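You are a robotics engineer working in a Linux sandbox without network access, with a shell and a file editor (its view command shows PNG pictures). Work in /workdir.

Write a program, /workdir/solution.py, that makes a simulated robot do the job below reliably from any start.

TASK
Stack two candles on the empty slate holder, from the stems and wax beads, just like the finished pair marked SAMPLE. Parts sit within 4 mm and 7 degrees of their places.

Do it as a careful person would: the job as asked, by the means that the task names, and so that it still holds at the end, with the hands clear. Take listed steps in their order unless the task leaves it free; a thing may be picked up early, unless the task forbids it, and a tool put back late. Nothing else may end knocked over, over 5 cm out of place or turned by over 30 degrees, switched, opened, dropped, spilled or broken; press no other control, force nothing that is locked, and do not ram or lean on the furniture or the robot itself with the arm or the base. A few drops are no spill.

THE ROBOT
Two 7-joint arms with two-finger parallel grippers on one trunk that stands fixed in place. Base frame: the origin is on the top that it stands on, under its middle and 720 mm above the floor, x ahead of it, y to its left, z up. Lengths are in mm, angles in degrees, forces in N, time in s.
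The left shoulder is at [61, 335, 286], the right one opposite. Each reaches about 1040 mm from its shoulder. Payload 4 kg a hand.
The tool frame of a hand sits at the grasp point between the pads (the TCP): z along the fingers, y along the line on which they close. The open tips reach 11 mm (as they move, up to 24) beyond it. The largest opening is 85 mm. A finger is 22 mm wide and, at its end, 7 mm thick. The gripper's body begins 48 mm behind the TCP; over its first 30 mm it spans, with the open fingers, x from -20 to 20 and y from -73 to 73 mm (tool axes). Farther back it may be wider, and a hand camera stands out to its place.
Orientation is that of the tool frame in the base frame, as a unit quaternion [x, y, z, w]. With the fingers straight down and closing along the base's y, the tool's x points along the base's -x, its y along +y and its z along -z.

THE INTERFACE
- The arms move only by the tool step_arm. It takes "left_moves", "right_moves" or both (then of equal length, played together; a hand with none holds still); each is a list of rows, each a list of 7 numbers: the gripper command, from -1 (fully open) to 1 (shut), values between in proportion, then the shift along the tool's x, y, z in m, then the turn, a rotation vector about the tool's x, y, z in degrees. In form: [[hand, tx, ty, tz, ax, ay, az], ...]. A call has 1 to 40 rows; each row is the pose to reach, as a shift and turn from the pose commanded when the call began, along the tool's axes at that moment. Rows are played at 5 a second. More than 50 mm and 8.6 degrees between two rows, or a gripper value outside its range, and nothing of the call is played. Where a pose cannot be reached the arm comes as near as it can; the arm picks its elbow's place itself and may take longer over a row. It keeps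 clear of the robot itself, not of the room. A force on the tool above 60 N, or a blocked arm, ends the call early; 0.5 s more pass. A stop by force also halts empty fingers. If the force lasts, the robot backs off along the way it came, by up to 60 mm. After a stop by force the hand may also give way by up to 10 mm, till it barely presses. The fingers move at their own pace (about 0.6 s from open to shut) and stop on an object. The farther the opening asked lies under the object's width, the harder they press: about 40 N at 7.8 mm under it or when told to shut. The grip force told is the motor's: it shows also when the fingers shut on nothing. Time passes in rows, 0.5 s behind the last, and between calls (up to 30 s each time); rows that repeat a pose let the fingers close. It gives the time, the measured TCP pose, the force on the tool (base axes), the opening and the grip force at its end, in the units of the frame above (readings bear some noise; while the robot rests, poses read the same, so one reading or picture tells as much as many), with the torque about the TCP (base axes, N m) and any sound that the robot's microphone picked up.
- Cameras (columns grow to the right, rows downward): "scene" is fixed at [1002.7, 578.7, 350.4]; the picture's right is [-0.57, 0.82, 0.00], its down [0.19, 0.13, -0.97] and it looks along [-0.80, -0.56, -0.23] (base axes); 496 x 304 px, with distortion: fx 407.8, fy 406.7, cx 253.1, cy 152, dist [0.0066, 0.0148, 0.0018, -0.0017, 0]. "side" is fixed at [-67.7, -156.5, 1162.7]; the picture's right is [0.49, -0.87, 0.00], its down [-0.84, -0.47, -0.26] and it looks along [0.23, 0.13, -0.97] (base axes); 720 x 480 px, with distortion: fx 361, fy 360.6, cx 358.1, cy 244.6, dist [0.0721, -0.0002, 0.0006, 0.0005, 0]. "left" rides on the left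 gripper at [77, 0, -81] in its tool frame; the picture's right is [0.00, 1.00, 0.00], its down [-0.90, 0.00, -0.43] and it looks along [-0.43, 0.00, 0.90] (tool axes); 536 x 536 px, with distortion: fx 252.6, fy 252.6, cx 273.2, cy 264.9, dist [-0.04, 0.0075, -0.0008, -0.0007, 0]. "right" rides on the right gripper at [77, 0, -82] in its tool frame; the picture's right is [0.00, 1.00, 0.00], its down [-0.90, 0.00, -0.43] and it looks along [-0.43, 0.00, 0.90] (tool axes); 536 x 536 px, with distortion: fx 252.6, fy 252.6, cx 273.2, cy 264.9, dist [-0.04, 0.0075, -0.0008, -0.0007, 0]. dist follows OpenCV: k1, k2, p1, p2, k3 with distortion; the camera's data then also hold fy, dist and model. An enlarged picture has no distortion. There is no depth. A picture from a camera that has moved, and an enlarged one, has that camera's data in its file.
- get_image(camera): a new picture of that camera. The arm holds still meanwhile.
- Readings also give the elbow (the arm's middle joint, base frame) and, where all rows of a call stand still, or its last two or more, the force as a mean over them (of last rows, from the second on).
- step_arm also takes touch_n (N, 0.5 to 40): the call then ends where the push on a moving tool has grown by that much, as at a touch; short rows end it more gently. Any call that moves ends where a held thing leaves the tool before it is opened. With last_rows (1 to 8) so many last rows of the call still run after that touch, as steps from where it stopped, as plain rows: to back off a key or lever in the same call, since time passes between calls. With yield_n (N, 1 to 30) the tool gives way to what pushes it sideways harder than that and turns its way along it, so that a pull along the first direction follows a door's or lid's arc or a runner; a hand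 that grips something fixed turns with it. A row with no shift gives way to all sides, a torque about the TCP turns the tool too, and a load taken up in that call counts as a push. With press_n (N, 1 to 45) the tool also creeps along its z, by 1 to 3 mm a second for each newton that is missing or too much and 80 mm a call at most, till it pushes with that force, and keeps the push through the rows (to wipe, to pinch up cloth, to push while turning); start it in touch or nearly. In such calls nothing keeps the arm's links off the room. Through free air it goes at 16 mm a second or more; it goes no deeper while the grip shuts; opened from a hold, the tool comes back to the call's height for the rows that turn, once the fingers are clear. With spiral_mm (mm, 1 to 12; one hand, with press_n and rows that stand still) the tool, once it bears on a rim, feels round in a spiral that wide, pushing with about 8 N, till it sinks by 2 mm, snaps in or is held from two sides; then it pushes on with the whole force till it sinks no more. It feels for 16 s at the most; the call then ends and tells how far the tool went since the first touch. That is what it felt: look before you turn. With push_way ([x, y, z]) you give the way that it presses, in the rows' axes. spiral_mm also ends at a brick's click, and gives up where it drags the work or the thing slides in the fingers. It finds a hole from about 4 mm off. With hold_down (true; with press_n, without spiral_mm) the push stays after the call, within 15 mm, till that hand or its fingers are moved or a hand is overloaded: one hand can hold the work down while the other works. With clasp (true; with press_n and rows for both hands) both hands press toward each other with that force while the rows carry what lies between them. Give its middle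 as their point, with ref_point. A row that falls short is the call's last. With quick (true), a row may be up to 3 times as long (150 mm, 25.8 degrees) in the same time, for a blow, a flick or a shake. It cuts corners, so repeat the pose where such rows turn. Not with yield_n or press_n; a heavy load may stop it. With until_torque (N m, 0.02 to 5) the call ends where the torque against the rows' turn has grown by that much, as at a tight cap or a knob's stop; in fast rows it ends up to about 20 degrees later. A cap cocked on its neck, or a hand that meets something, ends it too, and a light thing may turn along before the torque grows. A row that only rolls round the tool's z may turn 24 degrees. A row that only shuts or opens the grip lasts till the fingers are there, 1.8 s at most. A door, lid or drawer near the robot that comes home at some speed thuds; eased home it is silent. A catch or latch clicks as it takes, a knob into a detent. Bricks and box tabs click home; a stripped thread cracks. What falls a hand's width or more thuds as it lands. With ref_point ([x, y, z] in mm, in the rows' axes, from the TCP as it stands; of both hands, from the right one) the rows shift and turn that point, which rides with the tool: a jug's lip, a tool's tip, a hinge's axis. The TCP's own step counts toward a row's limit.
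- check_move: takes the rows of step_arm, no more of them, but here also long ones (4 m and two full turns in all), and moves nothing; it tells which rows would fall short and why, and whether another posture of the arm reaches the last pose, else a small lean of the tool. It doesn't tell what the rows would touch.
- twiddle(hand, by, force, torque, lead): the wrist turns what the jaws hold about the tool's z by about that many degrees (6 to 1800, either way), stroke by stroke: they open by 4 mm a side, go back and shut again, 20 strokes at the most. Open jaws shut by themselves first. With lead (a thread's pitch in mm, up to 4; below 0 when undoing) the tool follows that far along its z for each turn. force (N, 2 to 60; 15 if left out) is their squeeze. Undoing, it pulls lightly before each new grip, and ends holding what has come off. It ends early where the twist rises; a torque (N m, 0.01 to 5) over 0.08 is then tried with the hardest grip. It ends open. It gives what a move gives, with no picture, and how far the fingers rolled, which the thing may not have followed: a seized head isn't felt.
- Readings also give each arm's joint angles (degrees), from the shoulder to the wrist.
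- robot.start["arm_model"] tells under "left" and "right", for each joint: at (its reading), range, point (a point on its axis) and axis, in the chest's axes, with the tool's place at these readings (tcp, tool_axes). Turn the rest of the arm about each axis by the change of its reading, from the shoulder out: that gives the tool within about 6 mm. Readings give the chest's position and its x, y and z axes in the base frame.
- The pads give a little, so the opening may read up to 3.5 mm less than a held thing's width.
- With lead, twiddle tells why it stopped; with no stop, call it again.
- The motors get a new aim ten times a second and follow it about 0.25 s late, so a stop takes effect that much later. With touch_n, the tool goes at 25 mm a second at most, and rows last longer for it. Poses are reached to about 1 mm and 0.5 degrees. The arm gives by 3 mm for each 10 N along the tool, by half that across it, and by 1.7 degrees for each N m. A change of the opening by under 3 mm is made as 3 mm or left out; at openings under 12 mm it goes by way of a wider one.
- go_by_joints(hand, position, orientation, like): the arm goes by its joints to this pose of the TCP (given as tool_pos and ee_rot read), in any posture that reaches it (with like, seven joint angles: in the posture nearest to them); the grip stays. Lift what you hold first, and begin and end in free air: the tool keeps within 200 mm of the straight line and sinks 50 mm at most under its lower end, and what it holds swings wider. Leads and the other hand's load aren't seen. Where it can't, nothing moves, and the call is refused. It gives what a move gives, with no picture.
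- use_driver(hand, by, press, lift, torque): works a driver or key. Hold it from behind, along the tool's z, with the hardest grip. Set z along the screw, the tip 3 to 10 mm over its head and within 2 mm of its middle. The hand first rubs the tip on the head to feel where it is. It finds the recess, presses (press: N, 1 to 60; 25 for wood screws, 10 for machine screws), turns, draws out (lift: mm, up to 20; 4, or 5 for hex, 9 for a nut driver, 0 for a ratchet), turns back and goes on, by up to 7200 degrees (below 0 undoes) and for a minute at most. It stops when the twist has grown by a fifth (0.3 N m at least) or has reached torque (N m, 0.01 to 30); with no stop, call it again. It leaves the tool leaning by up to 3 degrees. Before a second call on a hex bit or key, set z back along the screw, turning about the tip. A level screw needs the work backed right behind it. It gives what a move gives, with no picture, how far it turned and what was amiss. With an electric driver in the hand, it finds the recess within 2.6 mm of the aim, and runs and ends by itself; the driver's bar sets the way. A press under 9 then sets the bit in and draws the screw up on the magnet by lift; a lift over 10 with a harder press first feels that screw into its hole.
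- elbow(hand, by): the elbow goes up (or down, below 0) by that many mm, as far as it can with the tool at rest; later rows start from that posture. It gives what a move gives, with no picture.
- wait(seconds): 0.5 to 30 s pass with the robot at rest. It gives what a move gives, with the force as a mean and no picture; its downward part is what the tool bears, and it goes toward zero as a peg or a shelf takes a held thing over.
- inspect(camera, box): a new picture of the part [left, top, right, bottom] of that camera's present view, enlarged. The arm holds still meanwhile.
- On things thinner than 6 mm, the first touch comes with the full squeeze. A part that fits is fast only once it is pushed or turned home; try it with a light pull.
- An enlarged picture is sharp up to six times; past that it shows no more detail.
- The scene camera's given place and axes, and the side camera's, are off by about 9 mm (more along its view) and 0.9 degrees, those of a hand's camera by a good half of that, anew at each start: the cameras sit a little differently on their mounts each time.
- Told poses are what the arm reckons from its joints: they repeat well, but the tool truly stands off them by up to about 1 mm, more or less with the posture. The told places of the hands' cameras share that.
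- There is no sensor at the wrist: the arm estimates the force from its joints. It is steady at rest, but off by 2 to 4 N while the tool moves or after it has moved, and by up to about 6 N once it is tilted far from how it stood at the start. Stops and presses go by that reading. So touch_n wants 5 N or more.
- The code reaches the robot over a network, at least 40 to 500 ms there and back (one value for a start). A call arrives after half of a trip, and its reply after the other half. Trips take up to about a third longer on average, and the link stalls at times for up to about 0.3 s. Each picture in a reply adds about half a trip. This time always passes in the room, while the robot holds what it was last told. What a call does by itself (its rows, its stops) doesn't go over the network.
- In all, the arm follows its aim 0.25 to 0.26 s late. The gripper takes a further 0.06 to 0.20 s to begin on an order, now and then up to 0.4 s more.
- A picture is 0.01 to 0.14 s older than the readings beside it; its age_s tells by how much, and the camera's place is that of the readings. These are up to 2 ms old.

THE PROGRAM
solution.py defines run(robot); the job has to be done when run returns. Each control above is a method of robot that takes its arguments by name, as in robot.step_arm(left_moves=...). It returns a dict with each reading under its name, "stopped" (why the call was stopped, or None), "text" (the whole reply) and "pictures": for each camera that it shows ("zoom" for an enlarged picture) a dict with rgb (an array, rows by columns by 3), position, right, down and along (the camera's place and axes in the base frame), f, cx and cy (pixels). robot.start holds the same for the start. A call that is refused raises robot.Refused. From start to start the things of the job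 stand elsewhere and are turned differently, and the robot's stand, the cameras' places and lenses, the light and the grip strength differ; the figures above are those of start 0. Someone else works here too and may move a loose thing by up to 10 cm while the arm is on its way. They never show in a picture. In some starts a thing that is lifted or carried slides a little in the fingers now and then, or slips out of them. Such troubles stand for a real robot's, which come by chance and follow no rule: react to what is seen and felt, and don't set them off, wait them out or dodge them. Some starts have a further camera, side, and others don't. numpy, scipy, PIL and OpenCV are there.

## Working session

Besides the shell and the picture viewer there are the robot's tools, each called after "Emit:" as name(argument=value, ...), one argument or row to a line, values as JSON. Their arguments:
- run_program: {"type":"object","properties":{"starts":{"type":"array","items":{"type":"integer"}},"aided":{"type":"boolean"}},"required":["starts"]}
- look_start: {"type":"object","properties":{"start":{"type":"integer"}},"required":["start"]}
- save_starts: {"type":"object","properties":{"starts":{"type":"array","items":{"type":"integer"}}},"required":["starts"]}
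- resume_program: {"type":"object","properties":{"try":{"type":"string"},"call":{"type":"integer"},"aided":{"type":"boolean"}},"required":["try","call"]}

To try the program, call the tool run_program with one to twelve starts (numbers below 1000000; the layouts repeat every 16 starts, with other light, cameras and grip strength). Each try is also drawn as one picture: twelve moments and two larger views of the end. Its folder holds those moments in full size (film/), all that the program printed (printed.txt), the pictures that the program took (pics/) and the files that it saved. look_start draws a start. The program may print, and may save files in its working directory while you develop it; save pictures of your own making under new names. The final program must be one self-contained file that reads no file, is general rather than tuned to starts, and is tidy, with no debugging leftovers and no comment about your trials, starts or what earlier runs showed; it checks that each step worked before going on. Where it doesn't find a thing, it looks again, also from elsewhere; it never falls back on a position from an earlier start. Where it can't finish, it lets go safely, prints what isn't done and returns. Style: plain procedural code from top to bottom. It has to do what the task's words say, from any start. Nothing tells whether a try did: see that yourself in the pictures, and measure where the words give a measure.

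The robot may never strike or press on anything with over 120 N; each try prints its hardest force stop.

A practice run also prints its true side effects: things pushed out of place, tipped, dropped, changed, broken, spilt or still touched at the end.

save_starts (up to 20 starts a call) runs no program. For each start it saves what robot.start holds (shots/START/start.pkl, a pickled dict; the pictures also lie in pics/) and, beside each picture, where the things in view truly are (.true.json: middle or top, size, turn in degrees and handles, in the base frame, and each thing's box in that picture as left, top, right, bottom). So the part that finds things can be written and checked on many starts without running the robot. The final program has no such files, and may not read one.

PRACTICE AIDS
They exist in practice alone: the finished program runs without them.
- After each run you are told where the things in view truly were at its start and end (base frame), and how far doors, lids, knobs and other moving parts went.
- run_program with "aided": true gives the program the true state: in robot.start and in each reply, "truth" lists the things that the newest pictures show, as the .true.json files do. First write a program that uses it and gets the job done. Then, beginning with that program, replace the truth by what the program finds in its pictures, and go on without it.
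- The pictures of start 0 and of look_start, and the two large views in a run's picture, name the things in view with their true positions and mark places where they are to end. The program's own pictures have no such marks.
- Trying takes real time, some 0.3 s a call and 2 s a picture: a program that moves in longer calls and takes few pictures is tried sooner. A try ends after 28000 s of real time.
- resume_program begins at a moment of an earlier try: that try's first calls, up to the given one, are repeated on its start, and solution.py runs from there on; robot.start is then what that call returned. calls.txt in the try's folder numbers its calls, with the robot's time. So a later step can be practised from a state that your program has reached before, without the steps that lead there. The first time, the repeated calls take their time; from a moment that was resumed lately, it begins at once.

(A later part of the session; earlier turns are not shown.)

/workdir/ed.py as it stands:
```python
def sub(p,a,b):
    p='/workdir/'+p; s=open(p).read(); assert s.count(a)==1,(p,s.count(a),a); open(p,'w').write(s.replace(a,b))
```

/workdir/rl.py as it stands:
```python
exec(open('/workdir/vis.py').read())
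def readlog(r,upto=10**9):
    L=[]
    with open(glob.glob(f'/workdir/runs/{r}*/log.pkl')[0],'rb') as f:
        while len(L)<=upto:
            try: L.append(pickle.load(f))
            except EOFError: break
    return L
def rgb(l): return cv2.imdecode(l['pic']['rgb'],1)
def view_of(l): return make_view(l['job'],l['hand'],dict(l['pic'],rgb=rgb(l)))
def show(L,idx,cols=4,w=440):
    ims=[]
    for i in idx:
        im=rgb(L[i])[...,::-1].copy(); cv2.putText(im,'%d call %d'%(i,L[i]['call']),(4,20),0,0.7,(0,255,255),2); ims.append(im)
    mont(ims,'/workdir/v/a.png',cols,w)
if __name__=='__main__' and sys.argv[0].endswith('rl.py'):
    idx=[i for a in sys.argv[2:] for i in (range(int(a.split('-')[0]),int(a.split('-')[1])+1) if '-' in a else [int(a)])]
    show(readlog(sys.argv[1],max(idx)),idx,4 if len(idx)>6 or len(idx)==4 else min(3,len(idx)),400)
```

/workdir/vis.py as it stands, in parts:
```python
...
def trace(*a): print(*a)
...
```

```bash
cd /workdir && ls runs; for r in 019_start4 020_start2 021_start4 022_start2 023_start2 024_start2; do echo == $r; head -c 2600 runs/$r/printed.txt; done
```

```text
002_start4
003_start4
004_start4
005_start4
006_start4
007_start4
008_start4
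009_start0
010_start4
011_start16
011_start17
011_start18
011_start19
011_start20
011_start21
011_start22
011_start23
012_start4
013_start4
014_start0
014_start1
014_start2
014_start3
014_start5
014_start6
015_start2
016_start2
017_start2
018_start0
018_start1
018_start2
018_start3
018_start5
018_start6
019_start4
020_start2
021_start4
022_start2
023_start2
024_start2
025_start4
025_start7
025_start8
025_start9
026_start10
026_start11
026_start12
026_start13
027_start10
027_start12
027_start14
027_start15
028_start24
028_start25
028_start26
028_start27
028_start28
028_start29
== 019_start4
A 1.6000000000000227 30.4
B 1.6999999999999886 29.7
C 1.0 13.6
D 1.5 29.7
E 1.0 14.3
F 1.0 12.9
G 1.4000000000000057 20.3
H 1.1999999999999886 13.6
A (30, [8.8, 8.8, 8.8]) 10.1/3 10.1/3 10.1/3 10.1/3 10.1/2 10.1/2 10.1/2 10.1/3 10.1/2 10.1/3 10.1/3 10.1/2 10.1/2 10.1/3
B (30, [8.8]) 10.1/1 10.1/2 10.1/2 10.1/2 10.1/2 10.1/1 10.1/1 10.1/1 10.1/2 10.1/2 10.1/2 10.1/1 10.1/1 10.1/1
C (14, [8.8]) 10.1/1 10.1/1 10.1/1 10.1/1 10.1/1 10.1/1 10.1/2 10.1/1 10.1/1 10.1/1 10.1/1 10.1/1 10.1/1 10.1/2
D (30, [8.0]) 10.1/5 10.1/6 10.1/5 9.4/5 9.4/5 9.4/5 10.1/5 10.1/5 9.4/5 9.4/6 9.4/5 9.4/5 10.1/5 9.4/5
E (14, [8.0]) 9.4/16 9.4/16 9.4/16 9.4/16 9.4/17 9.4/16 9.4/16 9.4/16 9.4/16 9.4/16 9.4/16 9.4/16 9.4/16 9.4/17
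F (12.5, [8.0]) 10.1/5 10.1/5 10.1/5 9.4/6 9.4/5 9.4/6 10.1/5 10.1/6 9.4/5 9.4/5 9.4/6 9.4/5 9.4/5 9.4/5
G (20, [8.0]) 9.4/16 9.4/16 9.4/16 9.4/16 9.4/16 9.4/16 9.4/17 9.4/16 9.4/16 9.4/16 9.4/16 9.4/17 9.4/17 9.4/16
H (14, [7.3]) 10.1/6 10.1/5 9.4/5 9.4/5 9.4/5 9.4/5 9.4/6 9.4/5 9.4/6 9.4/5 9.4/5 9.4/5 9.4/5 9.4/5
== 020_start2
29.5
2.3 s 8.8/44 then 8.8/2
1.8 s 9.2/0 then 9.2/0
1.7 s 8.8/1 then 8.8/1
1.6 s 9.2/0 then 9.2/0
1.6 s 8.8/0 then 8.8/0
== 021_start4
(9.2, 8.9, 8.6, 8.3, 8.0, 7.6, 7.2, 6.6)
13 13.3  3(1.1)  2(0.8)  5(1.0) 15(1.2)  5(1.2)  7(1.0)  8(1.0)  8(1.0)
13.7 13.3  4(1.2)  1(1.1) 14(1.2)  5(1.0) 16(1.4)  5(1.0)  7(1.1)  8(1.0)
14.4 14.0  3(1.0)  1(1.0) 15(1.2)  5(1.0) 16(1.0)  5(1.0)  6(1.0)  7(1.0)
15.1 15.0  3(1.1)  2(1.0) 15(1.0)  5(1.0) 16(1.0)  5(1.0)  7(1.0)  8(1.0)
16 16.1  4(1.4)  2(1.0) 15(1.0)  5(1.0) 15(1.2)  5(1.0)  7(1.2)  8(1.0)
17 17.1  4(1.0)  1(1.0) 15(1.6)  5(1.0) 16(1.2)  5(1.2)  7(1.0)  8(1.0)
18 17.8  3(1.0)  1(1.0) 15(1.3)  5(1.1) 16(1.2)  5(1.0)  7(1.0)  8(1.1)
19 19.2  3(1.0)  2(1.0) 15(1.1)  5(1.0) 16(1.2)  5(1.0)  7(1.1)  8(1.0)
20 19.9  4(1.0)  2(1.2) 15(1.4)  5(1.0) 16(1.4)  5(1.0)  7(1.0)  7(1.0)
22 22.0  4(1.0)  2(1.1) 15(1.2)  5(1.0) 16(1.0)  5(1.0)  7(1.0)  8(1.2)
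24 24.1  3(1.0)  2(1.0) 16(1.4)  5(1.2) 16(1.4)  5(1.0)  7(1.0)  8(1.0)
26 25.9  3(1.2)  2(1.2) 15(1.5)  6(1.3) 16(1.0)  5(1.0)  7(1.0)  8(1.2)
28 28.0  3(1.3)  2(1.2) 16(1.0)  4(1.2) 16(1.4)  5(1.2)  8(1.1)  8(1.2)
28.7 29.0  4(1.2)  2(1.0) 16(1.7)  5(1.0) 16(1.0)  6(1.2)  7(1.0)  7(1.2)
29.4 29.0  4(1.3)  1(1.2) 15(1.2)  5(1.2) 16(1.2)  5(1.2)  7(1.0)  8(1.2)
30.1 30.1  3(1.2)  2(1.2) 15(1.2)  6(1.0) 15(1.2)  5(1.0)  7(1.0)  8(1.1)
30.8 31.1  3(1.0)  2(1.0) 15(1.1)  5(1.0) 17(1.2)  5(1.2)  7(1.1)  8(1.2)
== 022_start2
7.5 1.8 s 9.9/7 | 7.5 2.0 s 9.2/24 | 7.5 1.8 s 9.2/25 | 7.5 1.8 s 9.2/5 | 7.0 1.5 s 9.2/6 | 7.0 1.7 s 9.2/6 | 7.0 1.6 s 9.2/7 | 7.8 1.6 s 9.2/6 | 7.8 1.8 s 9.2/6 | 7.8 1.8 s 9.2/6 | 8.3 1.8 s 9.2/1 | 8.3 1.6 s 9.2/2 | 8.3 1.6 s 9.2/4 | 8.8 1.5 s 9.2/0 | 8.8 1.8 s 9.2/1 | 8.8 1.6 s 9.2/4 | 8.8 1.7 s 9.7/0 | == 023_start2
2.4:9.9/7(1.6) 2.6:9.9/11(1.8) 2.2:9.9/7(1.8) 2.8:9.9/10(1.6) 2.0:9.2/24(1.6) 3.0:9.2/11(1.8) 2.4:9.2/10(1.8) 2.6:9.2/8(1.8) 2.2:8.8/26(1.7) 2.8:8.8/10(1.5) 2.0:8.8/7(1.6) 3.0:8.4/29(1.8) 2.4:8.4/10(1.8) 2.6:8.4/12(1.8) 2.2:8.4/30(2.0) 2.8:8.4/8(1.8) 2.0:8.4/8(1.8) 3.0:8.0/32(1.8) 
1.8:8.4/8(1.7) 1.6:8.4/8(1.8) 1.5:8.0/30(2.0) 1.4:8.4/8(1.8) 1.8:8.0/31(1.6) 1.6:8.0/31(2.0) 1.5:8.0/31(1.6) 1.4:8.4/5(1.6) 1.8:8.4/6(1.6) 1.6:8.0/30(1.6) 1.5:8.4/6(1.6) 1.4:8.4/3(1.8) 
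1.3:8.4/2(1.8) 1.2:8.4/2(1.8) 1.1:8.4/4(1.8) 1.0:8.4/3(1.8) 0.9:8.4/2(1.6) 0.8:8.4/2(1.6) 1.3:8.4/2(1.6) 1.2:8.4/1(1.8) 1.1:8.4/3(1.6) 1.0:8.4/2(1.8) 0.9:8.4/1(1.6) 0.8:8.4/3(1.8) 1.3:8.4/5(1.8) 1.2:8.4/0(1.6) 1.1:8.4/1(1.7) 1.0:8.4/2(1.6) 0.9:8.4/4(1.8) 0.8:8.4/2(1.8) 1.3:8.4/4(1.6) 1.2:8.4/1(1.6) 1.1:8.4/2(1.6) 1.0:8.4/3(1.8) 0.9:8.4/2(1.6) 0.8:8.4/1(1.6) 
== 024_start2
9.2: 9.9/1(1.6) 9.9/2(1.6) 9.9/0(1.8) 9.9/5(1.6) 9.9/1(1.6) 9.9/1(1.8) 9.9/0(1.7) 9.9/0(1.5) 9.9/3(1.6) 
9.0: 9.9/3(2.0) 9.9/1(1.6) 9.9/3(1.7) 9.9/2(1.8) 9.9/0(1.8) 9.9/5(1.8) 9.9/4(1.8) 9.9/1(1.6) 9.9/3(1.6) 
8.9: 9.9/1(1.8) 9.9/0(1.5) 9.9/4(1.6) 9.9/0(1.6) 9.9/3(1.9) 9.9/4(1.6) 9.9/2(1.8) 9.9/3(1.8) 9.9/0(1.6) 
8.8: 9.9/3(1.8) 9.9/1(1.6) 9.9/3(1.9) 9.9/3(1.7) 9.9/1(1.8) 9.9/1(1.6) 9.9/1(1.8) 9.9/3(1.8) 8.8/1(1.8) 
8.7: 9.7/0(1.6) 8.8/4(1.5) 9.2/1(1.8) 8.8/4(1.8) 8.8/3(1.5) 9.7/0(1.6) 9.7/0(1.7) 8.8/3(1.8) 8.8/4(2.0) 
8.6: 8.8/4(1.6) 9.2/0(1.5) 8.8/2(1.8) 8.8/3(1.8) 9.2/0(1.8) 8.8/0(1.8) 8.8/0(1.8) 8.8/4(1.8) 9.2/0(1.8) 
8.5: 8.8/4(1.6) 8.8/1(1.6) 8.8/0(1.8) 8.8/1(1.7) 8.8/4(1.6) 8.8/0(1.9) 8.8/1(1.8) 9.7/0(1.9) 8.8/4(1.8) 
8.4: 8.8/4(1.8) 8.8/1(1.6) 8.8/1(1.6) 8.8/2(1.5) 9.2/0(1.8) 8.8/0(1.7) 8.8/1(1.8) 8.8/0(1.8) 8.8/4(1.8) 
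8.3: 8.8/2(1.6) 8.8/3(1.6) 8.8/0(1.6) 9.2/0(1.8) 8.8/3(1.8) 8.8/0(1.8) 8.8/0(1.8) 9.2/0(1.8) 8.8/3(1.6) 
```

```bash
cd /workdir && cat e2.py | head -70; sed -n 48,62p runs/028_start29/calls.txt | cut -c1-300; sed -n 72,94p runs/028_start29/calls.txt | cut -c1-300
```

```text
from ed import sub
sub('src/00_head.py','TOUCH = 7.0\n','TOUCH, FIRM_GRIP, SLACK_GRIP = 7.0, 4.5, 2.0\n')
sub('src/40_plan.py','''def obstacles(job, without=()):''','''def over_board(board, place):
    return (abs((place[:2] - board["centre"][:2]) @ board["axes"][:2, :2]) < BOARD).all()


def obstacles(job, without=()):''')
sub('src/50_survey.py','''gap_to_blocks(np.append(stem["centre"][:2], [0, 0])[None], [slab_block(board, BOARD, BOARD_TOP)]) < 0''','over_board(board, stem["centre"])')
sub('src/60_work.py','''gap_to_blocks(np.append(bead["centre"][:2], [0, 0])[None], ground(job)[1:]) < 0''','any(over_board(board, bead["centre"]) for board in job["boards"])')
sub('src/60_work.py','''gap_to_blocks(np.append(thing["centre"][:2], [0, 0])[None], [slab_block(slab, BOARD, BOARD_TOP)]) < 0''','over_board(slab, thing["centre"])')
sub('src/60_work.py','''        if not found:
            found = spot_bead(job, view, name)
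            if found and known and not 10 < norm(found["centre"] - known["centre"]) < 125:
                found = known if norm(found["centre"] - known["centre"]) <= 10 else None
        if found:
            job["things"][name] = at_rest(job, view, found)
            names.add(name)
''','''        found = found or spot_bead(job, view, name)
        if found and (not known or 7 < norm(found["centre"] - known["centre"]) < 125):
            job["things"][name] = at_rest(job, view, found)
''')
sub('src/60_work.py','''    """Brings the places of all things up to date with a view, and gives the names of those that it shows."""
    names = set()
''','''    """Brings the places of all things up to date with a view; tells whether it shows the holder."""
    holder_shown = False
''')
sub('src/60_work.py','''            names.add(slab["name"])
''','''            holder_shown = slab["kind"] == "holder"
''')
sub('src/60_work.py','''            job["things"][name] = at_rest(job, view, found)
    return names
''','''            job["things"][name] = at_rest(job, view, found)
    return holder_shown
''')
sub('src/60_work.py','if "holder" in refresh(job, view):','if refresh(job, view):')
sub('src/25_go.py','''def glide(job''','''def grip_force(job, hand):
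    return float(job["now"][hand + "_grip_force"])


def squeeze(job, hand, width):
    """Closes the fingers on a part of about this width only till they hold it, since wax cracks; tells whether they do."""
    for under in (1.5, 1.9, 2.3, 2.8, 3.4) if width < 15 else (4.0, 7.0):
        set_opening(job, hand, width - under)
        if grip_force(job, hand) > FIRM_GRIP:
            return abs(opening_of(job, hand) - width + 0.5) < 3
    return False


def glide(job''')
sub('src/25_go.py','''    """Whether the fingers have shut on nothing, in which case the hand counts as empty."""
    if job["held"][hand] and opening_of(job, hand) < 0.8 * SIZES[job["held"][hand]["kind"]][0]:
''','''    """Whether the grip has gone slack and finds nothing on closing further, in which case the hand counts as empty."""
    if job["held"][hand] and grip_force(job, hand) < SLACK_GRIP and not squeeze(job, hand, opening_of(job, hand)):
        trace("! lost", job["held"][hand]["name"], tool_pose(job, hand)[0], job["now"]["stopped"])
''')
sub('src/60_work.py','''        set_opening(job, hand, 0)
        if abs(opening_of(job, hand) - 2 * SIZES[found["kind"]][0] + 0.5) < 3:
''','''        if squeeze(job, hand, 2 * SIZES[found["kind"]][0]):
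''')
sub('src/60_work.py','trace("   held", opening_of(job, hand))','trace("   held", opening_of(job, hand), "force", grip_force(job, hand), "asked", (1 - job["grip"][hand]) * 42.5)')
sub('src/60_work.py','''        in_view = "holder" in refresh(job, behind(view, cover))
        if not in_view or norm(sockets_of(job["holder"])[k] - socket) > 5:
            trace("   holder has moved", in_view, job["holder"])
            if not in_view and not find_holder(job, hand):
                return False
            plan = None
            continue
''','''        in_view = refresh(job, behind(view, cover))
        if norm(sockets_of(job["holder"])[k] - socket) > 5:
            trace("   holder has moved", in_view, job["holder"])
48 170.2 s inspect
49 171.4 s step_arm
50 174.8 s step_arm
51 176.8 s step_arm
52 179.6 s step_arm
53 182.7 s go_by_joints
54 185.6 s go_by_joints
55 185.6 s get_image
56 186.2 s inspect
57 189.1 s step_arm
58 193.6 s step_arm
59 195.2 s step_arm
60 197.6 s step_arm
61 197.6 s get_image
62 202.3 s step_arm
72 236.6 s inspect
73 237.9 s step_arm
74 241.3 s step_arm
75 242.8 s step_arm
76 245.6 s step_arm
77 252.8 s go_by_joints
78 256.9 s go_by_joints
79 260.4 s go_by_joints
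80 263.5 s go_by_joints
81 266.4 s go_by_joints
82 269.4 s go_by_joints
83 272.4 s go_by_joints
84 275.4 s go_by_joints
85 278.3 s go_by_joints
86 278.4 s get_image
87 278.9 s inspect
88 281.8 s step_arm
89 285.8 s step_arm
90 287.2 s step_arm
91 289.6 s step_arm
92 289.6 s get_image
93 292.2 s step_arm
94 294.4 s go_by_joints
```

```bash
cd /workdir && cp solution.py good_v3.py && cat runs/024_start2/solution.py | tail -25; echo ======; cat runs/023_start2/solution.py | tail -22; echo ======; cat runs/020_start2/solution.py | tail -22; cat > solution.py <<'EOF'
def run(robot):
    s = robot.start
    print({k: s[k] for k in s if "opening" in k or "force" in k})
    for _ in range(3):
        s = robot.wait(seconds=0.5)
        print({k: s[k] for k in s if "opening" in k or "grip" in k})
EOF
```

```text
import numpy as np
def run(robot):
    def go(ws):
        return robot.step_arm(left_moves=[[1-w/42.5,0,0,0,0,0,0] for w in ws])
    for a in (9.2,9.0,8.9,8.8,8.7,8.6,8.5,8.4,8.3):
        print(a,end=': ')
        for n in range(9):
            go([85]); r0=go([30]*3); r=go([a]*3)
            print('%.1f/%.0f(%.1f)'%(r['left_opening'],r['left_grip_force'],r['time_s']-r0['time_s']),end=' ')
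        print()
    go([30])
======
import numpy as np
def run(robot):
    def go(ws):
        return robot.step_arm(left_moves=[[1-w/42.5,0,0,0,0,0,0] for w in ws])
    w=9.9
    for n,grid in enumerate([(2.4,2.6,2.2,2.8,2.0,3.0)*3,(1.8,1.6,1.5,1.4)*3,(1.3,1.2,1.1,1.0,0.9,0.8)*4]):
        for u in grid:
            go([85]); r0=go([30]*3); r=go([w-u]*3)
            print('%.1f:%.1f/%.0f(%.1f)'%(u,r['left_opening'],r['left_grip_force'],r['time_s']-r0['time_s']),end=' ')
            w=r['left_opening']
        print()
    go([30])
======
import numpy as np
def run(robot):
    def go(ws):
        return robot.step_arm(left_moves=[[1-w/42.5,0,0,0,0,0,0] for w in ws])
    t=robot.start['time_s']; print(robot.start['left_opening'])
    for n in range(5):
        r=go([8.8]*3); r2=robot.wait(seconds=1)
        print('%.1f s %.1f/%.0f then %.1f/%.0f'%(r['time_s']-t,r['left_opening'],r['left_grip_force'],r2['left_opening'],r2['left_grip_force']))
        t=go([30]*3)['time_s']
```

Emit:
resume_program(
  try="028_start29",
  call=52,
)

```text
start 29: the program ran to its end; ended at 183 s after 3 calls; force stops 0; side effects: stack stem is still touched; picture: runs/029_start29/film.png
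truly, at the start (base frame, mm): slate holder middle [132.0, -100.0, 17.0], turned 93.0 degrees; wax stem middle [-180.0, -304.0, 79.0], turned 135.0 degrees; wax stem middle [304.0, 180.0, 79.0], turned 135.0 degrees; blue wax bead middle [479.0, 118.0, 8.0], turned 71.0 degrees; pink wax bead middle [-201.0, -410.0, 14.0], turned 2.0 degrees; yellow wax bead middle [-80.0, -135.0, 13.0], turned -139.0 degrees; green wax bead middle [147.0, 87.0, 15.0], turned -76.0 degrees; red wax bead middle [-126.0, -465.0, 13.0], turned 31.0 degrees; purple wax bead middle [-4.0, -200.0, 16.0], turned -103.0 degrees; orange wax bead middle [226.0, 192.0, 11.0], turned -103.0 degrees; white wax bead middle [246.0, 96.0, 14.0], turned 50.0 degrees; teal wax bead middle [-232.0, -200.0, 14.0], turned -6.0 degrees; brown wax bead middle [308.0, 42.0, 19.0], turned -50.0 degrees; right bead board middle [276.0, 92.0, 15.0], turned 45.0 degrees
truly, at the end (base frame, mm): slate holder middle [132.0, -100.0, 17.0], turned 93.0 degrees; wax stem middle [-180.0, -304.0, 79.0], turned 135.0 degrees; wax stem middle [304.0, 180.0, 154.0], turned 135.0 degrees; blue wax bead middle [479.0, 118.0, 8.0], turned 71.0 degrees; pink wax bead middle [-201.0, -410.0, 14.0], turned 2.0 degrees; yellow wax bead middle [-80.0, -135.0, 13.0], turned -139.0 degrees; green wax bead middle [147.0, 88.0, 15.0], turned -76.0 degrees; red wax bead middle [-126.0, -465.0, 13.0], turned 31.0 degrees; purple wax bead middle [-4.0, -200.0, 16.0], turned -103.0 degrees; orange wax bead middle [226.0, 192.0, 11.0], turned -103.0 degrees; white wax bead middle [246.0, 96.0, 14.0], turned 50.0 degrees; teal wax bead middle [-232.0, -200.0, 14.0], turned -6.0 degrees; brown wax bead middle [308.0, 42.0, 19.0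], turned -50.0 degrees; right bead board middle [276.0, 92.0, 15.0], turned 45.0 degrees
{'left_ft_force': [-0.5, -2.0, -2.2], 'left_opening': 9.2, 'left_grip_force': 25.0, 'right_ft_force': [1.1, -1.1, -1.3], 'right_opening': 85.1, 'right_grip_force': 0.0}
{'left_opening': 9.2, 'left_grip_force': 25.0, 'right_opening': 85.1, 'right_grip_force': 0.1}
{'left_opening': 9.2, 'left_grip_force': 24.6, 'right_opening': 85.1, 'right_grip_force': 0.1}
{'left_opening': 9.2, 'left_grip_force': 24.2, 'right_opening': 85.1, 'right_grip_force': 0.1}
```

Emit:
resume_program(
  try="028_start29",
  call=74,
)

```text
start 29: the program ran to its end; ended at 244 s after 3 calls; force stops 0; side effects: none; picture: runs/030_start29/film.png
truly, at the start (base frame, mm): slate holder middle [132.0, -100.0, 17.0], turned 93.0 degrees; wax stem middle [-180.0, -304.0, 79.0], turned 135.0 degrees; wax stem middle [304.0, 180.0, 79.0], turned 135.0 degrees; blue wax bead middle [479.0, 118.0, 8.0], turned 71.0 degrees; pink wax bead middle [-201.0, -410.0, 14.0], turned 2.0 degrees; yellow wax bead middle [-80.0, -135.0, 13.0], turned -139.0 degrees; green wax bead middle [147.0, 87.0, 15.0], turned -76.0 degrees; red wax bead middle [-126.0, -465.0, 13.0], turned 31.0 degrees; purple wax bead middle [-4.0, -200.0, 16.0], turned -103.0 degrees; orange wax bead middle [226.0, 192.0, 11.0], turned -103.0 degrees; white wax bead middle [246.0, 96.0, 14.0], turned 50.0 degrees; teal wax bead middle [-232.0, -200.0, 14.0], turned -6.0 degrees; brown wax bead middle [308.0, 42.0, 19.0], turned -50.0 degrees; right bead board middle [276.0, 92.0, 15.0], turned 45.0 degrees
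truly, at the end (base frame, mm): slate holder middle [132.0, -100.0, 17.0], turned 93.0 degrees; wax stem middle [-180.0, -304.0, 79.0], turned 135.0 degrees; wax stem middle [135.0, -158.0, 89.0], turned 150.0 degrees; blue wax bead middle [479.0, 118.0, 8.0], turned 71.0 degrees; pink wax bead middle [-201.0, -410.0, 14.0], turned 2.0 degrees; yellow wax bead middle [-80.0, -135.0, 13.0], turned -139.0 degrees; green wax bead middle [147.0, 88.0, 15.0], turned -76.0 degrees; red wax bead middle [-126.0, -465.0, 13.0], turned 31.0 degrees; purple wax bead middle [-4.0, -200.0, 16.0], turned -103.0 degrees; orange wax bead middle [226.0, 192.0, 11.0], turned -103.0 degrees; white wax bead middle [246.0, 96.0, 14.0], turned 50.0 degrees; teal wax bead middle [-232.0, -200.0, 14.0], turned -6.0 degrees; brown wax bead middle [308.0, 42.0, 19.0], turned -50.0 degrees; left bead board middle [-92.0, -276.0, 15.0], turned 45.0 degrees; sticky-footed wick middle [-354.0, -425.0, 37.0], turned 135.0 degrees; sticky-footed wick middle [-387.0, -457.0, 37.0], turned 135.0 degrees
{'left_ft_force': [-1.2, -2.0, -0.7], 'left_opening': 29.9, 'left_grip_force': 0.1, 'right_ft_force': [2.1, 0.8, -0.2], 'right_opening': 30.4, 'right_grip_force': 0.0}
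{'left_opening': 29.9, 'left_grip_force': 0.0, 'right_opening': 30.4, 'right_grip_force': 0.1}
{'left_opening': 29.9, 'left_grip_force': 0.0, 'right_opening': 30.4, 'right_grip_force': 0.1}
{'left_opening': 29.9, 'left_grip_force': 0.1, 'right_opening': 30.4, 'right_grip_force': 0.1}
```

Emit:
resume_program(
  try="028_start29",
  call=75,
)

```text
start 29: the program ran to its end; ended at 246 s after 3 calls; force stops 0; side effects: stack stem broken; stack stem is still touched; picture: runs/031_start29/film.png
truly, at the start (base frame, mm): slate holder middle [132.0, -100.0, 17.0], turned 93.0 degrees; wax stem middle [-180.0, -304.0, 79.0], turned 135.0 degrees; wax stem middle [304.0, 180.0, 79.0], turned 135.0 degrees; blue wax bead middle [479.0, 118.0, 8.0], turned 71.0 degrees; pink wax bead middle [-201.0, -410.0, 14.0], turned 2.0 degrees; yellow wax bead middle [-80.0, -135.0, 13.0], turned -139.0 degrees; green wax bead middle [147.0, 87.0, 15.0], turned -76.0 degrees; red wax bead middle [-126.0, -465.0, 13.0], turned 31.0 degrees; purple wax bead middle [-4.0, -200.0, 16.0], turned -103.0 degrees; orange wax bead middle [226.0, 192.0, 11.0], turned -103.0 degrees; white wax bead middle [246.0, 96.0, 14.0], turned 50.0 degrees; teal wax bead middle [-232.0, -200.0, 14.0], turned -6.0 degrees; brown wax bead middle [308.0, 42.0, 19.0], turned -50.0 degrees; right bead board middle [276.0, 92.0, 15.0], turned 45.0 degrees
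truly, at the end (base frame, mm): slate holder middle [132.0, -100.0, 17.0], turned 93.0 degrees; wax stem middle [-181.0, -304.0, 79.0], turned 135.0 degrees; wax stem middle [135.0, -158.0, 89.0], turned 150.0 degrees; blue wax bead middle [479.0, 118.0, 8.0], turned 71.0 degrees; pink wax bead middle [-201.0, -410.0, 14.0], turned 2.0 degrees; yellow wax bead middle [-80.0, -135.0, 13.0], turned -140.0 degrees; green wax bead middle [147.0, 88.0, 15.0], turned -76.0 degrees; red wax bead middle [-126.0, -465.0, 13.0], turned 31.0 degrees; purple wax bead middle [-4.0, -200.0, 16.0], turned -103.0 degrees; orange wax bead middle [226.0, 192.0, 11.0], turned -103.0 degrees; white wax bead middle [246.0, 96.0, 14.0], turned 50.0 degrees; teal wax bead middle [-232.0, -200.0, 14.0], turned -6.0 degrees; brown wax bead middle [308.0, 42.0, 19.0], turned -50.0 degrees; left bead board middle [-92.0, -276.0, 15.0], turned 45.0 degrees; sticky-footed wick middle [-354.0, -425.0, 37.0], turned 135.0 degrees; sticky-footed wick middle [-387.0, -457.0, 37.0], turned 135.0 degrees
{'left_ft_force': [-1.2, -2.1, -0.6], 'left_mean force': [-1.23, -1.97, -0.67], 'left_opening': 29.9, 'left_grip_force': 0.0, 'right_ft_force': [2.5, 0.7, 0.0], 'right_mean force': [2.37, 0.82, 0.04], 'right_opening': 8.5, 'right_grip_force': 23.7}
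{'left_opening': 29.9, 'left_grip_force': 0.0, 'right_opening': 8.5, 'right_grip_force': 23.3}
{'left_opening': 29.9, 'left_grip_force': 0.0, 'right_opening': 8.5, 'right_grip_force': 23.1}
{'left_opening': 29.9, 'left_grip_force': 0.1, 'right_opening': 8.5, 'right_grip_force': 23.2}
```

```bash
cd /workdir && python rl.py 028_start29 12 14 17 19 && tail -14 runs/021_start4/solution.py && head -c 900 shots/0/pics/000_right.true.json
```

```text
import numpy as np
def run(robot):
    def go(ws):
        return robot.step_arm(right_moves=[[1-w/42.5,0,0,0,0,0,0] for w in ws])
    A=(9.2,8.9,8.6,8.3,8.0,7.6,7.2,6.6)
    print(A)
    for w0 in (13,13.7,14.4,15.1,16,17,18,19,20,22,24,26,28,28.7,29.4,30.1,30.8):
        out=[]
        for a in A:
            go([45]); r0=go([w0]); r=go([a])
            out.append('%2.0f(%.1f)'%(r['right_grip_force'],r['time_s']-r0['time_s']))
        print(w0,r0['right_opening'],*out)
    go([30])
{"time_s": 0.0, "things": [{"name": "slate holder", "centre": [121.0, -109.0, 17.0], "size": [200.0, 85.0, 34.0], "yaw": -163.0, "tilt": 0, "foot_top_z": [0.0, 34.0], "box": [203, -15, 299, 96]}, {"name": "wax stem", "centre": [-180.0, -304.0, 79.0], "size": [10.0, 10.0, 146.0], "yaw": 135.0, "tilt": 0, "foot_top_z": [6.0, 152.0]}, {"name": "wax stem", "centre": [304.0, 180.0, 79.0], "size": [10.0, 10.0, 146.0], "yaw": 135.0, "tilt": 0, "foot_top_z": [6.0, 152.0], "box": [445, 154, 527, 168]}, {"name": "blue wax bead", "centre": [430.0, 199.0, 8.0], "size": [50.0, 50.0, 16.0], "yaw": -72.0, "tilt": 0, "foot_top_z": [0.0, 16.0], "box": [415, 220, 447, 250]}, {"name": "pink wax bead", "centre": [-165.0, -430.0, 14.0], "size": [36.0, 36.0, 28.0], "yaw": -139.0, "tilt": 0, "foot_top_z": [0.0, 28.0]}, {"name": "yellow wax bead", "centre": [-89.0, -167.0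, 16.0], "size": [45.0, 45.0, 20.0], "ya
```

View /workdir/v/a.png

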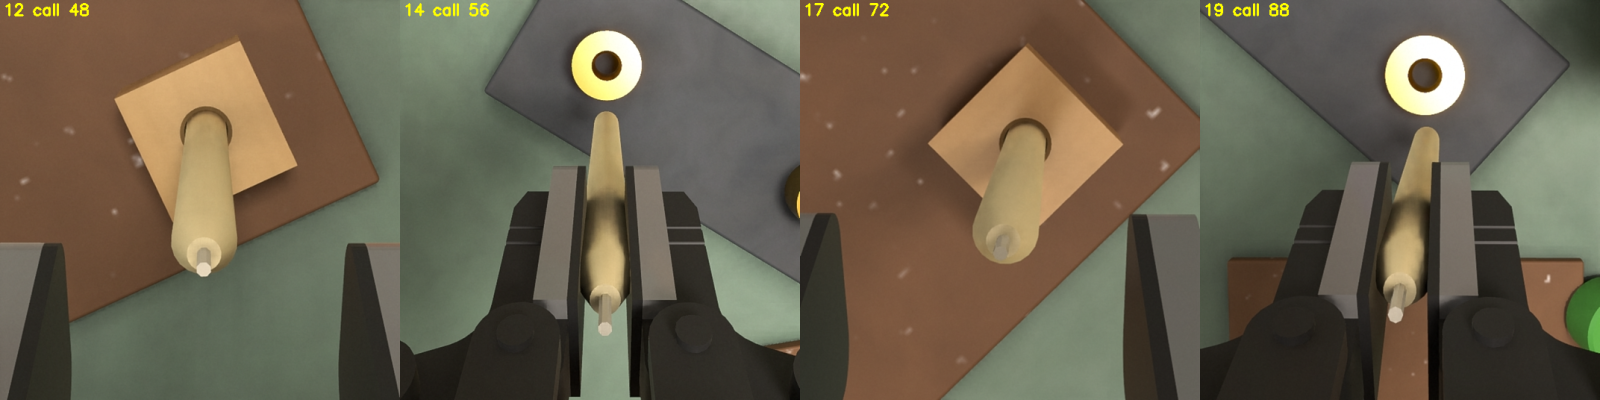

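```bash
cd /workdir && cat > solution.py <<'EOF'
def run(robot):
    def go(ws):
        return robot.step_arm(right_moves=[[1-w/42.5,0,0,0,0,0,0] for w in ws])
    for a in (10.0,9.6,9.3,9.1,8.9,8.7,8.5,8.3):
        print(a,end=': ')
        for n in range(6):
            r0=go([30 if n<3 else 14]); r=go([a]*3)
            print('%.1f/%.1f(%.1f)'%(r['right_opening'],r['right_grip_force'],r['time_s']-r0['time_s']),end=' ')
        print()
    print(r['text'][-900:])
    go([30])
EOF
```

```text
(no output)
```

Emit:
resume_program(
  try="028_start29",
  call=74,
)

```text
start 29: the program ran to its end; ended at 361 s after 97 calls; force stops 0; side effects: none; picture: runs/032_start29/film.png
truly, at the start (base frame, mm): slate holder middle [132.0, -100.0, 17.0], turned 93.0 degrees; wax stem middle [-180.0, -304.0, 79.0], turned 135.0 degrees; wax stem middle [304.0, 180.0, 79.0], turned 135.0 degrees; blue wax bead middle [479.0, 118.0, 8.0], turned 71.0 degrees; pink wax bead middle [-201.0, -410.0, 14.0], turned 2.0 degrees; yellow wax bead middle [-80.0, -135.0, 13.0], turned -139.0 degrees; green wax bead middle [147.0, 87.0, 15.0], turned -76.0 degrees; red wax bead middle [-126.0, -465.0, 13.0], turned 31.0 degrees; purple wax bead middle [-4.0, -200.0, 16.0], turned -103.0 degrees; orange wax bead middle [226.0, 192.0, 11.0], turned -103.0 degrees; white wax bead middle [246.0, 96.0, 14.0], turned 50.0 degrees; teal wax bead middle [-232.0, -200.0, 14.0], turned -6.0 degrees; brown wax bead middle [308.0, 42.0, 19.0], turned -50.0 degrees; right bead board middle [276.0, 92.0, 15.0], turned 45.0 degrees
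truly, at the end (base frame, mm): slate holder middle [132.0, -100.0, 17.0], turned 93.0 degrees; wax stem middle [-180.0, -304.0, 79.0], turned 135.0 degrees; wax stem middle [135.0, -158.0, 89.0], turned 150.0 degrees; blue wax bead middle [479.0, 118.0, 8.0], turned 71.0 degrees; pink wax bead middle [-201.0, -410.0, 14.0], turned 2.0 degrees; yellow wax bead middle [-80.0, -135.0, 13.0], turned -140.0 degrees; green wax bead middle [147.0, 88.0, 15.0], turned -76.0 degrees; red wax bead middle [-126.0, -465.0, 13.0], turned 31.0 degrees; purple wax bead middle [-4.0, -200.0, 16.0], turned -103.0 degrees; orange wax bead middle [226.0, 192.0, 11.0], turned -103.0 degrees; white wax bead middle [246.0, 96.0, 14.0], turned 50.0 degrees; teal wax bead middle [-232.0, -200.0, 14.0], turned -6.0 degrees; brown wax bead middle [308.0, 42.0, 19.0], turned -50.0 degrees; left bead board middle [-92.0, -276.0, 15.0], turned 45.0 degrees; sticky-footed wick middle [-354.0, -425.0, 37.0], turned 135.0 degrees; sticky-footed wick middle [-387.0, -457.0, 37.0], turned 135.0 degrees
10.0: 9.7/2.0(1.4) 9.7/1.8(1.4) 10.3/0.0(1.4) 9.7/1.7(1.4) 10.3/0.0(1.4) 10.3/0.1(1.4) 
9.6: 9.7/1.9(1.6) 9.7/1.9(1.6) 9.7/1.5(1.6) 9.7/2.3(1.4) 9.7/1.9(1.4) 9.7/2.3(1.4) 
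9.3: 9.7/2.2(1.4) 9.7/2.0(1.4) 9.7/2.4(1.4) 9.7/1.6(1.4) 9.7/2.0(1.4) 9.7/1.9(1.4) 
9.1: 9.7/1.8(1.6) 9.7/2.0(1.5) 9.7/1.7(1.4) 9.7/2.1(1.4) 9.7/2.0(1.4) 9.7/2.4(1.3) 
8.9: 9.7/1.8(1.4) 9.7/2.1(1.5) 9.7/1.9(1.4) 9.7/2.4(1.3) 9.7/2.1(1.4) 9.7/1.7(1.3) 
8.7: 9.7/2.1(1.4) 9.7/2.2(1.3) 9.7/1.8(1.6) 9.7/2.4(1.3) 9.7/1.3(1.4) 9.7/2.3(1.4) 
8.5: 9.7/7.0(2.1) 9.7/4.4(1.5) 9.7/3.5(1.4) 9.7/2.6(1.3) 9.7/2.1(1.4) 9.7/1.7(1.3) 
8.3: 8.7/22.9(1.4) 8.7/3.7(1.3) 9.2/0.0(1.8) 8.7/0.9(1.3) 8.7/3.7(1.4) 9.2/0.1(1.4) 
time_s: 359.5
left_tool_pos: [301.0, 569.2, 313.9]
left_ee_rot: [0.961, -0.278, 0.001, 0.0]
left_ft_force: [-1.0, -1.9, -0.4]
left_mean force: [-1.13, -1.91, -0.65]
left_wrist_torque: [0.23, -0.32, -0.01]
left_opening: 29.9
left_grip_force: 0.1
left_joint angles: [-42.3, 4.8, 3.0, 100.3, -0.3, 74.8, 77.7]
left_elbow: [83.0, 358.1, 705.0]
right_tool_pos: [-180.5, -299.4, 132.2]
right_ee_rot: [-0.695, 0.697, -0.122, -0.125]
right_ft_force: [0.4, -2.2, -1.9]
right_mean force: [0.41, -2.32, -1.9]
right_wrist_torque: [0.08, 0.1, 0.01]
right_opening: 9.2
right_grip_force: 0.1
right_joint angles: [105.7, 26.8, -57.7, 131.9, 5.1, 39.4, 104.0]
right_elbow: [18.1, -150.1, 664.1]
right joints allow a turn about the tool's z of: [320.0, -130.0]
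chest position: [-0.1, -0.1, 285.6]
chest axes: [[1.0, 0.0, 0.0], [0.0, 1.0, 0.0], [0.0, 0.0, 1.0]]
```

```bash
cd /workdir && cat > solution.py <<'EOF'
import numpy as np
from scipy.spatial.transform import Rotation
def run(robot):
    H='right'; st=dict(r=robot.start)
    def go(w,dz=0,n=1,still=0,**k):
        R=Rotation.from_quat(st['r'][H+'_ee_rot']).as_matrix()
        rows=[[1-w/42.5,*(R[2]*dz*(i+1)/n/1000),0,0,0] for i in range(n)]
        st['r']=robot.step_arm(**{H+'_moves':rows+rows[-1:]*still},**k); return st['r']
    f=lambda r:'%.1f/%.1f'%(r[H+'_opening'],r[H+'_grip_force'])
    go(30,60,6)
    print('free air')
    for a in (10.0,9.6,9.3,9.0,8.7,8.3,7.8,7.3,6.5):
        print(a,end=': ')
        for n in range(5):
            go(14); print(f(go(a,0,3)),end=' ')
        print()
    go(30); go(30,-60,10)
    for a in (9.6,9.3,9.0,9.0,8.8,8.8):
        o=[f(go(a,0,3))]; r=go(a,12,4,3); o.append(f(r)); z0=r[H+'_mean force'][2]
        r=go(a,-10,4,3); o.append(f(r)); z0=r[H+'_mean force'][2]
        for i in range(3):
            r=go(a,-2,2,3); o.append(f(r)+' F%.1f'%(r[H+'_mean force'][2]-z0))
        print(a,*o,r['stopped']); go(30); go(30,4)
    go(30)
EOF
```

```text
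(no output)
```

Emit:
resume_program(
  try="028_start29",
  call=74,
)

```text
start 29: the program ran to its end; ended at 429 s after 142 calls; force stops 0; side effects: none; picture: runs/033_start29/film.png
truly, at the start (base frame, mm): slate holder middle [132.0, -100.0, 17.0], turned 93.0 degrees; wax stem middle [-180.0, -304.0, 79.0], turned 135.0 degrees; wax stem middle [304.0, 180.0, 79.0], turned 135.0 degrees; blue wax bead middle [479.0, 118.0, 8.0], turned 71.0 degrees; pink wax bead middle [-201.0, -410.0, 14.0], turned 2.0 degrees; yellow wax bead middle [-80.0, -135.0, 13.0], turned -139.0 degrees; green wax bead middle [147.0, 87.0, 15.0], turned -76.0 degrees; red wax bead middle [-126.0, -465.0, 13.0], turned 31.0 degrees; purple wax bead middle [-4.0, -200.0, 16.0], turned -103.0 degrees; orange wax bead middle [226.0, 192.0, 11.0], turned -103.0 degrees; white wax bead middle [246.0, 96.0, 14.0], turned 50.0 degrees; teal wax bead middle [-232.0, -200.0, 14.0], turned -6.0 degrees; brown wax bead middle [308.0, 42.0, 19.0], turned -50.0 degrees; right bead board middle [276.0, 92.0, 15.0], turned 45.0 degrees
truly, at the end (base frame, mm): slate holder middle [132.0, -100.0, 17.0], turned 93.0 degrees; wax stem middle [-181.0, -304.0, 79.0], turned 135.0 degrees; wax stem middle [135.0, -158.0, 89.0], turned 150.0 degrees; blue wax bead middle [479.0, 118.0, 8.0], turned 71.0 degrees; pink wax bead middle [-201.0, -410.0, 14.0], turned 2.0 degrees; yellow wax bead middle [-80.0, -135.0, 13.0], turned -140.0 degrees; green wax bead middle [147.0, 88.0, 15.0], turned -76.0 degrees; red wax bead middle [-126.0, -465.0, 13.0], turned 31.0 degrees; purple wax bead middle [-4.0, -200.0, 16.0], turned -103.0 degrees; orange wax bead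 middle [226.0, 192.0, 11.0], turned -103.0 degrees; white wax bead middle [246.0, 96.0, 14.0], turned 50.0 degrees; teal wax bead middle [-232.0, -200.0, 14.0], turned -6.0 degrees; brown wax bead middle [308.0, 42.0, 19.0], turned -50.0 degrees; left bead board middle [-92.0, -276.0, 15.0], turned 45.0 degrees; sticky-footed wick middle [-354.0, -425.0, 37.0], turned 135.0 degrees; sticky-footed wick middle [-387.0, -457.0, 37.0], turned 135.0 degrees
free air
10.0: 9.2/0.0 10.3/0.1 10.3/0.0 10.3/0.1 10.3/0.1 
9.6: 10.3/0.1 10.3/0.2 10.3/0.0 10.3/0.1 10.3/0.0 
9.3: 8.5/0.0 9.2/0.1 9.9/0.0 9.9/0.1 9.9/0.0 
9.0: 8.5/0.0 8.5/0.1 9.2/0.0 8.1/0.1 8.5/0.1 
8.7: 8.7/0.1 7.6/0.0 9.7/0.1 8.7/0.1 8.1/0.1 
8.3: 8.1/0.1 8.5/0.0 8.7/0.0 8.1/0.0 8.1/0.1 
7.8: 8.5/0.1 8.7/0.0 7.6/0.0 6.9/0.1 8.1/0.1 
7.3: 8.1/0.0 6.4/0.0 6.9/0.0 8.1/0.0 8.1/0.0 
6.5: 6.0/0.0 6.4/0.1 6.9/0.1 6.0/0.1 6.0/0.1 
9.6 9.9/0.1 9.9/0.1 9.9/0.1 9.9/0.1 F-0.8 9.9/0.0 F0.2 9.9/0.1 F0.0 None
9.3 9.9/0.0 9.9/0.1 9.9/0.1 9.9/0.2 F-0.6 9.9/0.1 F-0.2 9.9/0.0 F0.3 None
9.0 9.7/0.2 9.7/0.1 9.7/0.0 9.7/0.1 F0.3 9.7/0.0 F0.5 9.7/0.1 F0.7 None
9.0 9.7/0.2 9.7/0.1 9.7/0.4 9.7/0.5 F-0.0 9.7/0.2 F-0.7 9.7/0.3 F-0.5 None
8.8 9.7/0.5 9.7/1.0 9.7/0.8 9.7/1.3 F-1.5 9.7/0.9 F1.1 9.7/0.8 F1.5 None
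8.8 9.7/1.2 9.7/1.8 9.7/1.6 9.7/1.7 F0.3 9.7/1.6 F1.6 9.7/1.4 F1.4 None
```

```bash
cd /workdir && python - <<'EOF'
import glob,re
for f in sorted(glob.glob('runs/02[5-8]*/trace.txt')+glob.glob('runs/018*/trace.txt')):
    out=[];name=None
    for l in open(f):
        m=re.search(r'\] (\w+)( stem)? (left|right) ',l)
        if m: name=m.group(1)[:2]+m.group(3)[0].upper()
        m=re.search(r'held ([\d.]+) force ([\d.]+) asked ([\d.]+)',l)
        if m and float(m.group(2))>1: out.append('%s %s/%.0f'%(name,m.group(1),float(m.group(2)))+('@'+m.group(3) if float(m.group(3))<12 and m.group(3)!='7.3' else ''))
    print(f[5:-10],' '.join(out[:12]))
EOF
```

```text
018_start0 fiL 9.9/4@8.5 seL 9.6/22@8.2 blL 49.9/20 piL 35.1/18 yeL 43.7/20 grL 32.5/19 reR 37.7/19 puR 43.9/20 orR 32.8/19 whR 48.4/19 teL 35.1/17 brL 37.7/19
018_start1 fiL 10.1/6@7.4 seL 9.8/12@8.2 puL 44.9/21 orL 32.8/21 whL 49.5/21 teL 34.7/20 brL 37.4/21 blR 48.4/21 piL 35.1/20 yeL 44.5/6 grR 32.0/21 reL 37.1/6
018_start2 fiL 8.8/2@8.8 seL 9.7/7@8.2 blL 50.0/17 piL 35.1/20 yeL 44.4/17 grL 32.8/17 reR 37.2/17 puR 44.8/16 orL 32.8/18 whL 49.6/16 teL 35.1/20 brL 37.7/17
018_start3 fiL 10.0/4@7.8 seL 9.6/14@8.2 blL 50.0/19 piR 35.2/18 yeR 44.4/19 grR 32.8/19 reL 36.8/20 puL 44.4/20 orL 32.8/19 whL 48.4/19 teL 35.2/18 brL 37.2/19
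018_start5 fiL 10.0/9@7.4 seL 9.2/19@7.4 blL 48.4/20 piR 35.2/19 yeL 44.8/17 grL 32.0/20 reR 38.0/20 reR 38.0/20
018_start6 fiR 9.9/12@8.2 seR 9.6/13@8.2 blR 48.4/18 piL 35.1/18 yeL 44.4/18 grL 32.8/18 reL 37.7/18 puR 44.7/18 orR 33.1/18 whR 49.6/18 teL 35.1/18 brL 38.0/18
025_start4 fiR 10.1/7 seL 10.1/7 brL 37.4/19 orL 32.5/19 puR 44.1/19 piR 35.3/18 whR 49.7/19 blL 50.0/19 grL 32.5/19 yeL 44.8/19 reR 37.4/19 teL 34.6/19
025_start7 fiR 9.6/20 seL 9.6/20 reR 36.8/19 brR 37.9/18 teR 35.2/18 piR 35.2/17 puR 44.9/19 yeR 44.9/19 orL 32.4/19 grR 32.9/18 whL 49.2/20 blR 49.2/20
025_start8 fiL 9.2/24 seR 9.2/23 yeR 45.2/16 grL 32.8/16 brL 37.6/16 blR 49.6/17 puL 44.4/17 orR 32.0/17 whL 50.0/17 piR 35.2/20 reR 38.0/17 teR 35.2/20
025_start9 fiL 9.6/24 seR 9.6/23 brL 37.7/19 puR 43.5/19 teL 34.8/17 yeL 44.7/19 blR 49.9/19 orL 32.8/18 reL 37.1/20 grR 32.8/18
026_start10 fiR 9.9/14 fiR 9.7/6 seL 9.9/7 seR 9.7/7 blL 48.9/18 blL 50.0/19 piR 35.1/18 yeL 44.8/18 grL 32.8/18 grL 32.8/18 reR 36.8/18 puL 44.8/18
026_start11 fiR 9.9/7 fiR 9.2/4 seL 9.9/15 seL 9.9/14 blR 49.7/17 piL 34.7/18 yeL 43.7/18 grL 32.4/18 reR 37.3/17 puL 44.9/17 orR 32.0/18 whL 49.2/18
026_start12 fiR 10.1/7 fiR 9.4/7 fiR 9.4/7 fiR 9.4/7 fiR 9.4/7 fiR 9.4/18 fiR 9.4/17 fiR 9.4/15 fiR 9.4/16 seR 9.4/17 seL 9.4/16 blL 49.7/20
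026_start13 fiR 9.9/8 fiR 9.7/10 fiR 8.8/29 fiR 8.8/29 seL 9.7/26 seR 9.7/27 blR 49.9/17 piR 35.2/20 yeL 44.9/17 grL 31.9/17 reL 38.1/17 reR 37.6/17
027_start10 fiR 9.9/14 fiL 9.7/13 seL 9.7/13 seL 9.7/6 blL 50.0/18 piL 35.1/17 yeL 44.8/18 yeL 44.4/18 grL 32.8/18 grL 32.3/18 reR 36.8/18 reL 37.2/18
027_start12 fiR 10.1/7 fiR 8.8/5 seR 9.4/7 blL 49.7/19 blL 50.0/18 piR 34.3/16 yeL 44.8/17 grR 32.9/20 reR 37.4/19 reR 38.1/20 puR 44.8/18 orR 31.8/17
027_start14 fiR 9.5/9 fiR 8.8/5 fiL 9.5/22 seR 9.5/22 blL 49.7/18 piR 35.3/17 yeL 44.8/18 grR 32.8/18 puR 44.5/18 orR 32.8/18 whR 49.7/17 whR 48.8/16
027_start15 fiR 9.6/8 fiR 10.0/8 seR 10.0/13 seR 9.6/12 blL 48.8/4 blL 49.6/5 piL 35.2/6 piL 35.2/19 yeL 44.8/20 yeL 44.8/20 grL 32.4/19 grR 32.8/20
028_start24 fiR 10.0/10 seL 10.0/10 blL 49.7/19 piR 35.2/16 yeL 43.6/18 grR 32.8/18 reR 38.0/18 puR 44.9/18 orL 32.0/18 whL 50.1/18 teL 35.2/17 brR 38.0/18
028_start25 fiL 9.9/6 seR 9.9/14 blL 49.3/18 blL 48.4/18 piL 35.3/17 yeL 45.0/18 grL 32.9/18 reL 36.9/18 puR 45.0/18 orR 32.9/18 whR 49.9/18 teL 34.7/18
028_start26 fiL 9.9/6 seR 9.9/9 blL 48.6/20 piL 35.3/20 yeL 44.8/17 grL 32.7/19 grL 32.7/20 reL 38.0/20 puR 44.1/20 orR 32.7/21 whR 48.3/21 teR 35.3/20
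028_start27 fiL 9.6/22 seR 9.1/21 blR 49.7/18 piR 34.8/18 yeL 43.9/18 grL 32.4/18 reR 37.2/18 puL 44.9/18 orR 31.9/18 whR 49.2/18 teL 34.8/18 brL 37.9/18
028_start28 fiR 10.1/25 seR 9.5/7 blL 49.7/19 piR 34.4/19 yeL 44.8/19 grR 32.8/19 reR 37.6/19 puR 44.8/19 orR 32.0/20 whR 50.0/19 teR 35.3/18 brR 37.3/20
028_start29 fiL 9.2/24 seR 8.5/23 blR 49.2/18 piR 35.2/20 yeL 44.9/21 grR 32.9/21 reL 38.0/21 puR 44.4/20 orR 32.9/22 whL 49.9/22 teR 35.2/19 brR 37.3/17
```

```bash
cd /workdir && cat > solution.py <<'EOF'
import numpy as np
def run(robot):
    H='right'
    def go(ws,wig=0,**k):
        return robot.step_arm(**{H+'_moves':[[1-w/42.5,0,0,-wig*0.0005*((len(ws)-1-i)%2),0,0,0] for i,w in enumerate(ws)]},**k)
    a=7.3
    M=dict(moving=lambda:go([a]*10,1), ramp=lambda:go([26,22,18,14,a+3.2,a]), mramp=lambda:go([26,22,18,14,a+3.2]+[a]*5,1),
           fine=lambda:go(list(np.linspace(16,a,20))+[a]*4,1), twelve=lambda:(go([12.5]),go([a]))[1], yld=lambda:go([a]*6,yield_n=20), plain=lambda:go([a]*3))
    out={k:[] for k in M}
    for n in range(9):
        for k,m in M.items():
            r0=go([30]); r=m()
            out[k].append('%.1f/%2.0f(%.1f)'%(r[H+'_opening'],r[H+'_grip_force'],r['time_s']-r0['time_s']))
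    for k in M: print('%-7s'%k,*out[k])
    go([30])
EOF
```

```text
(no output)
```

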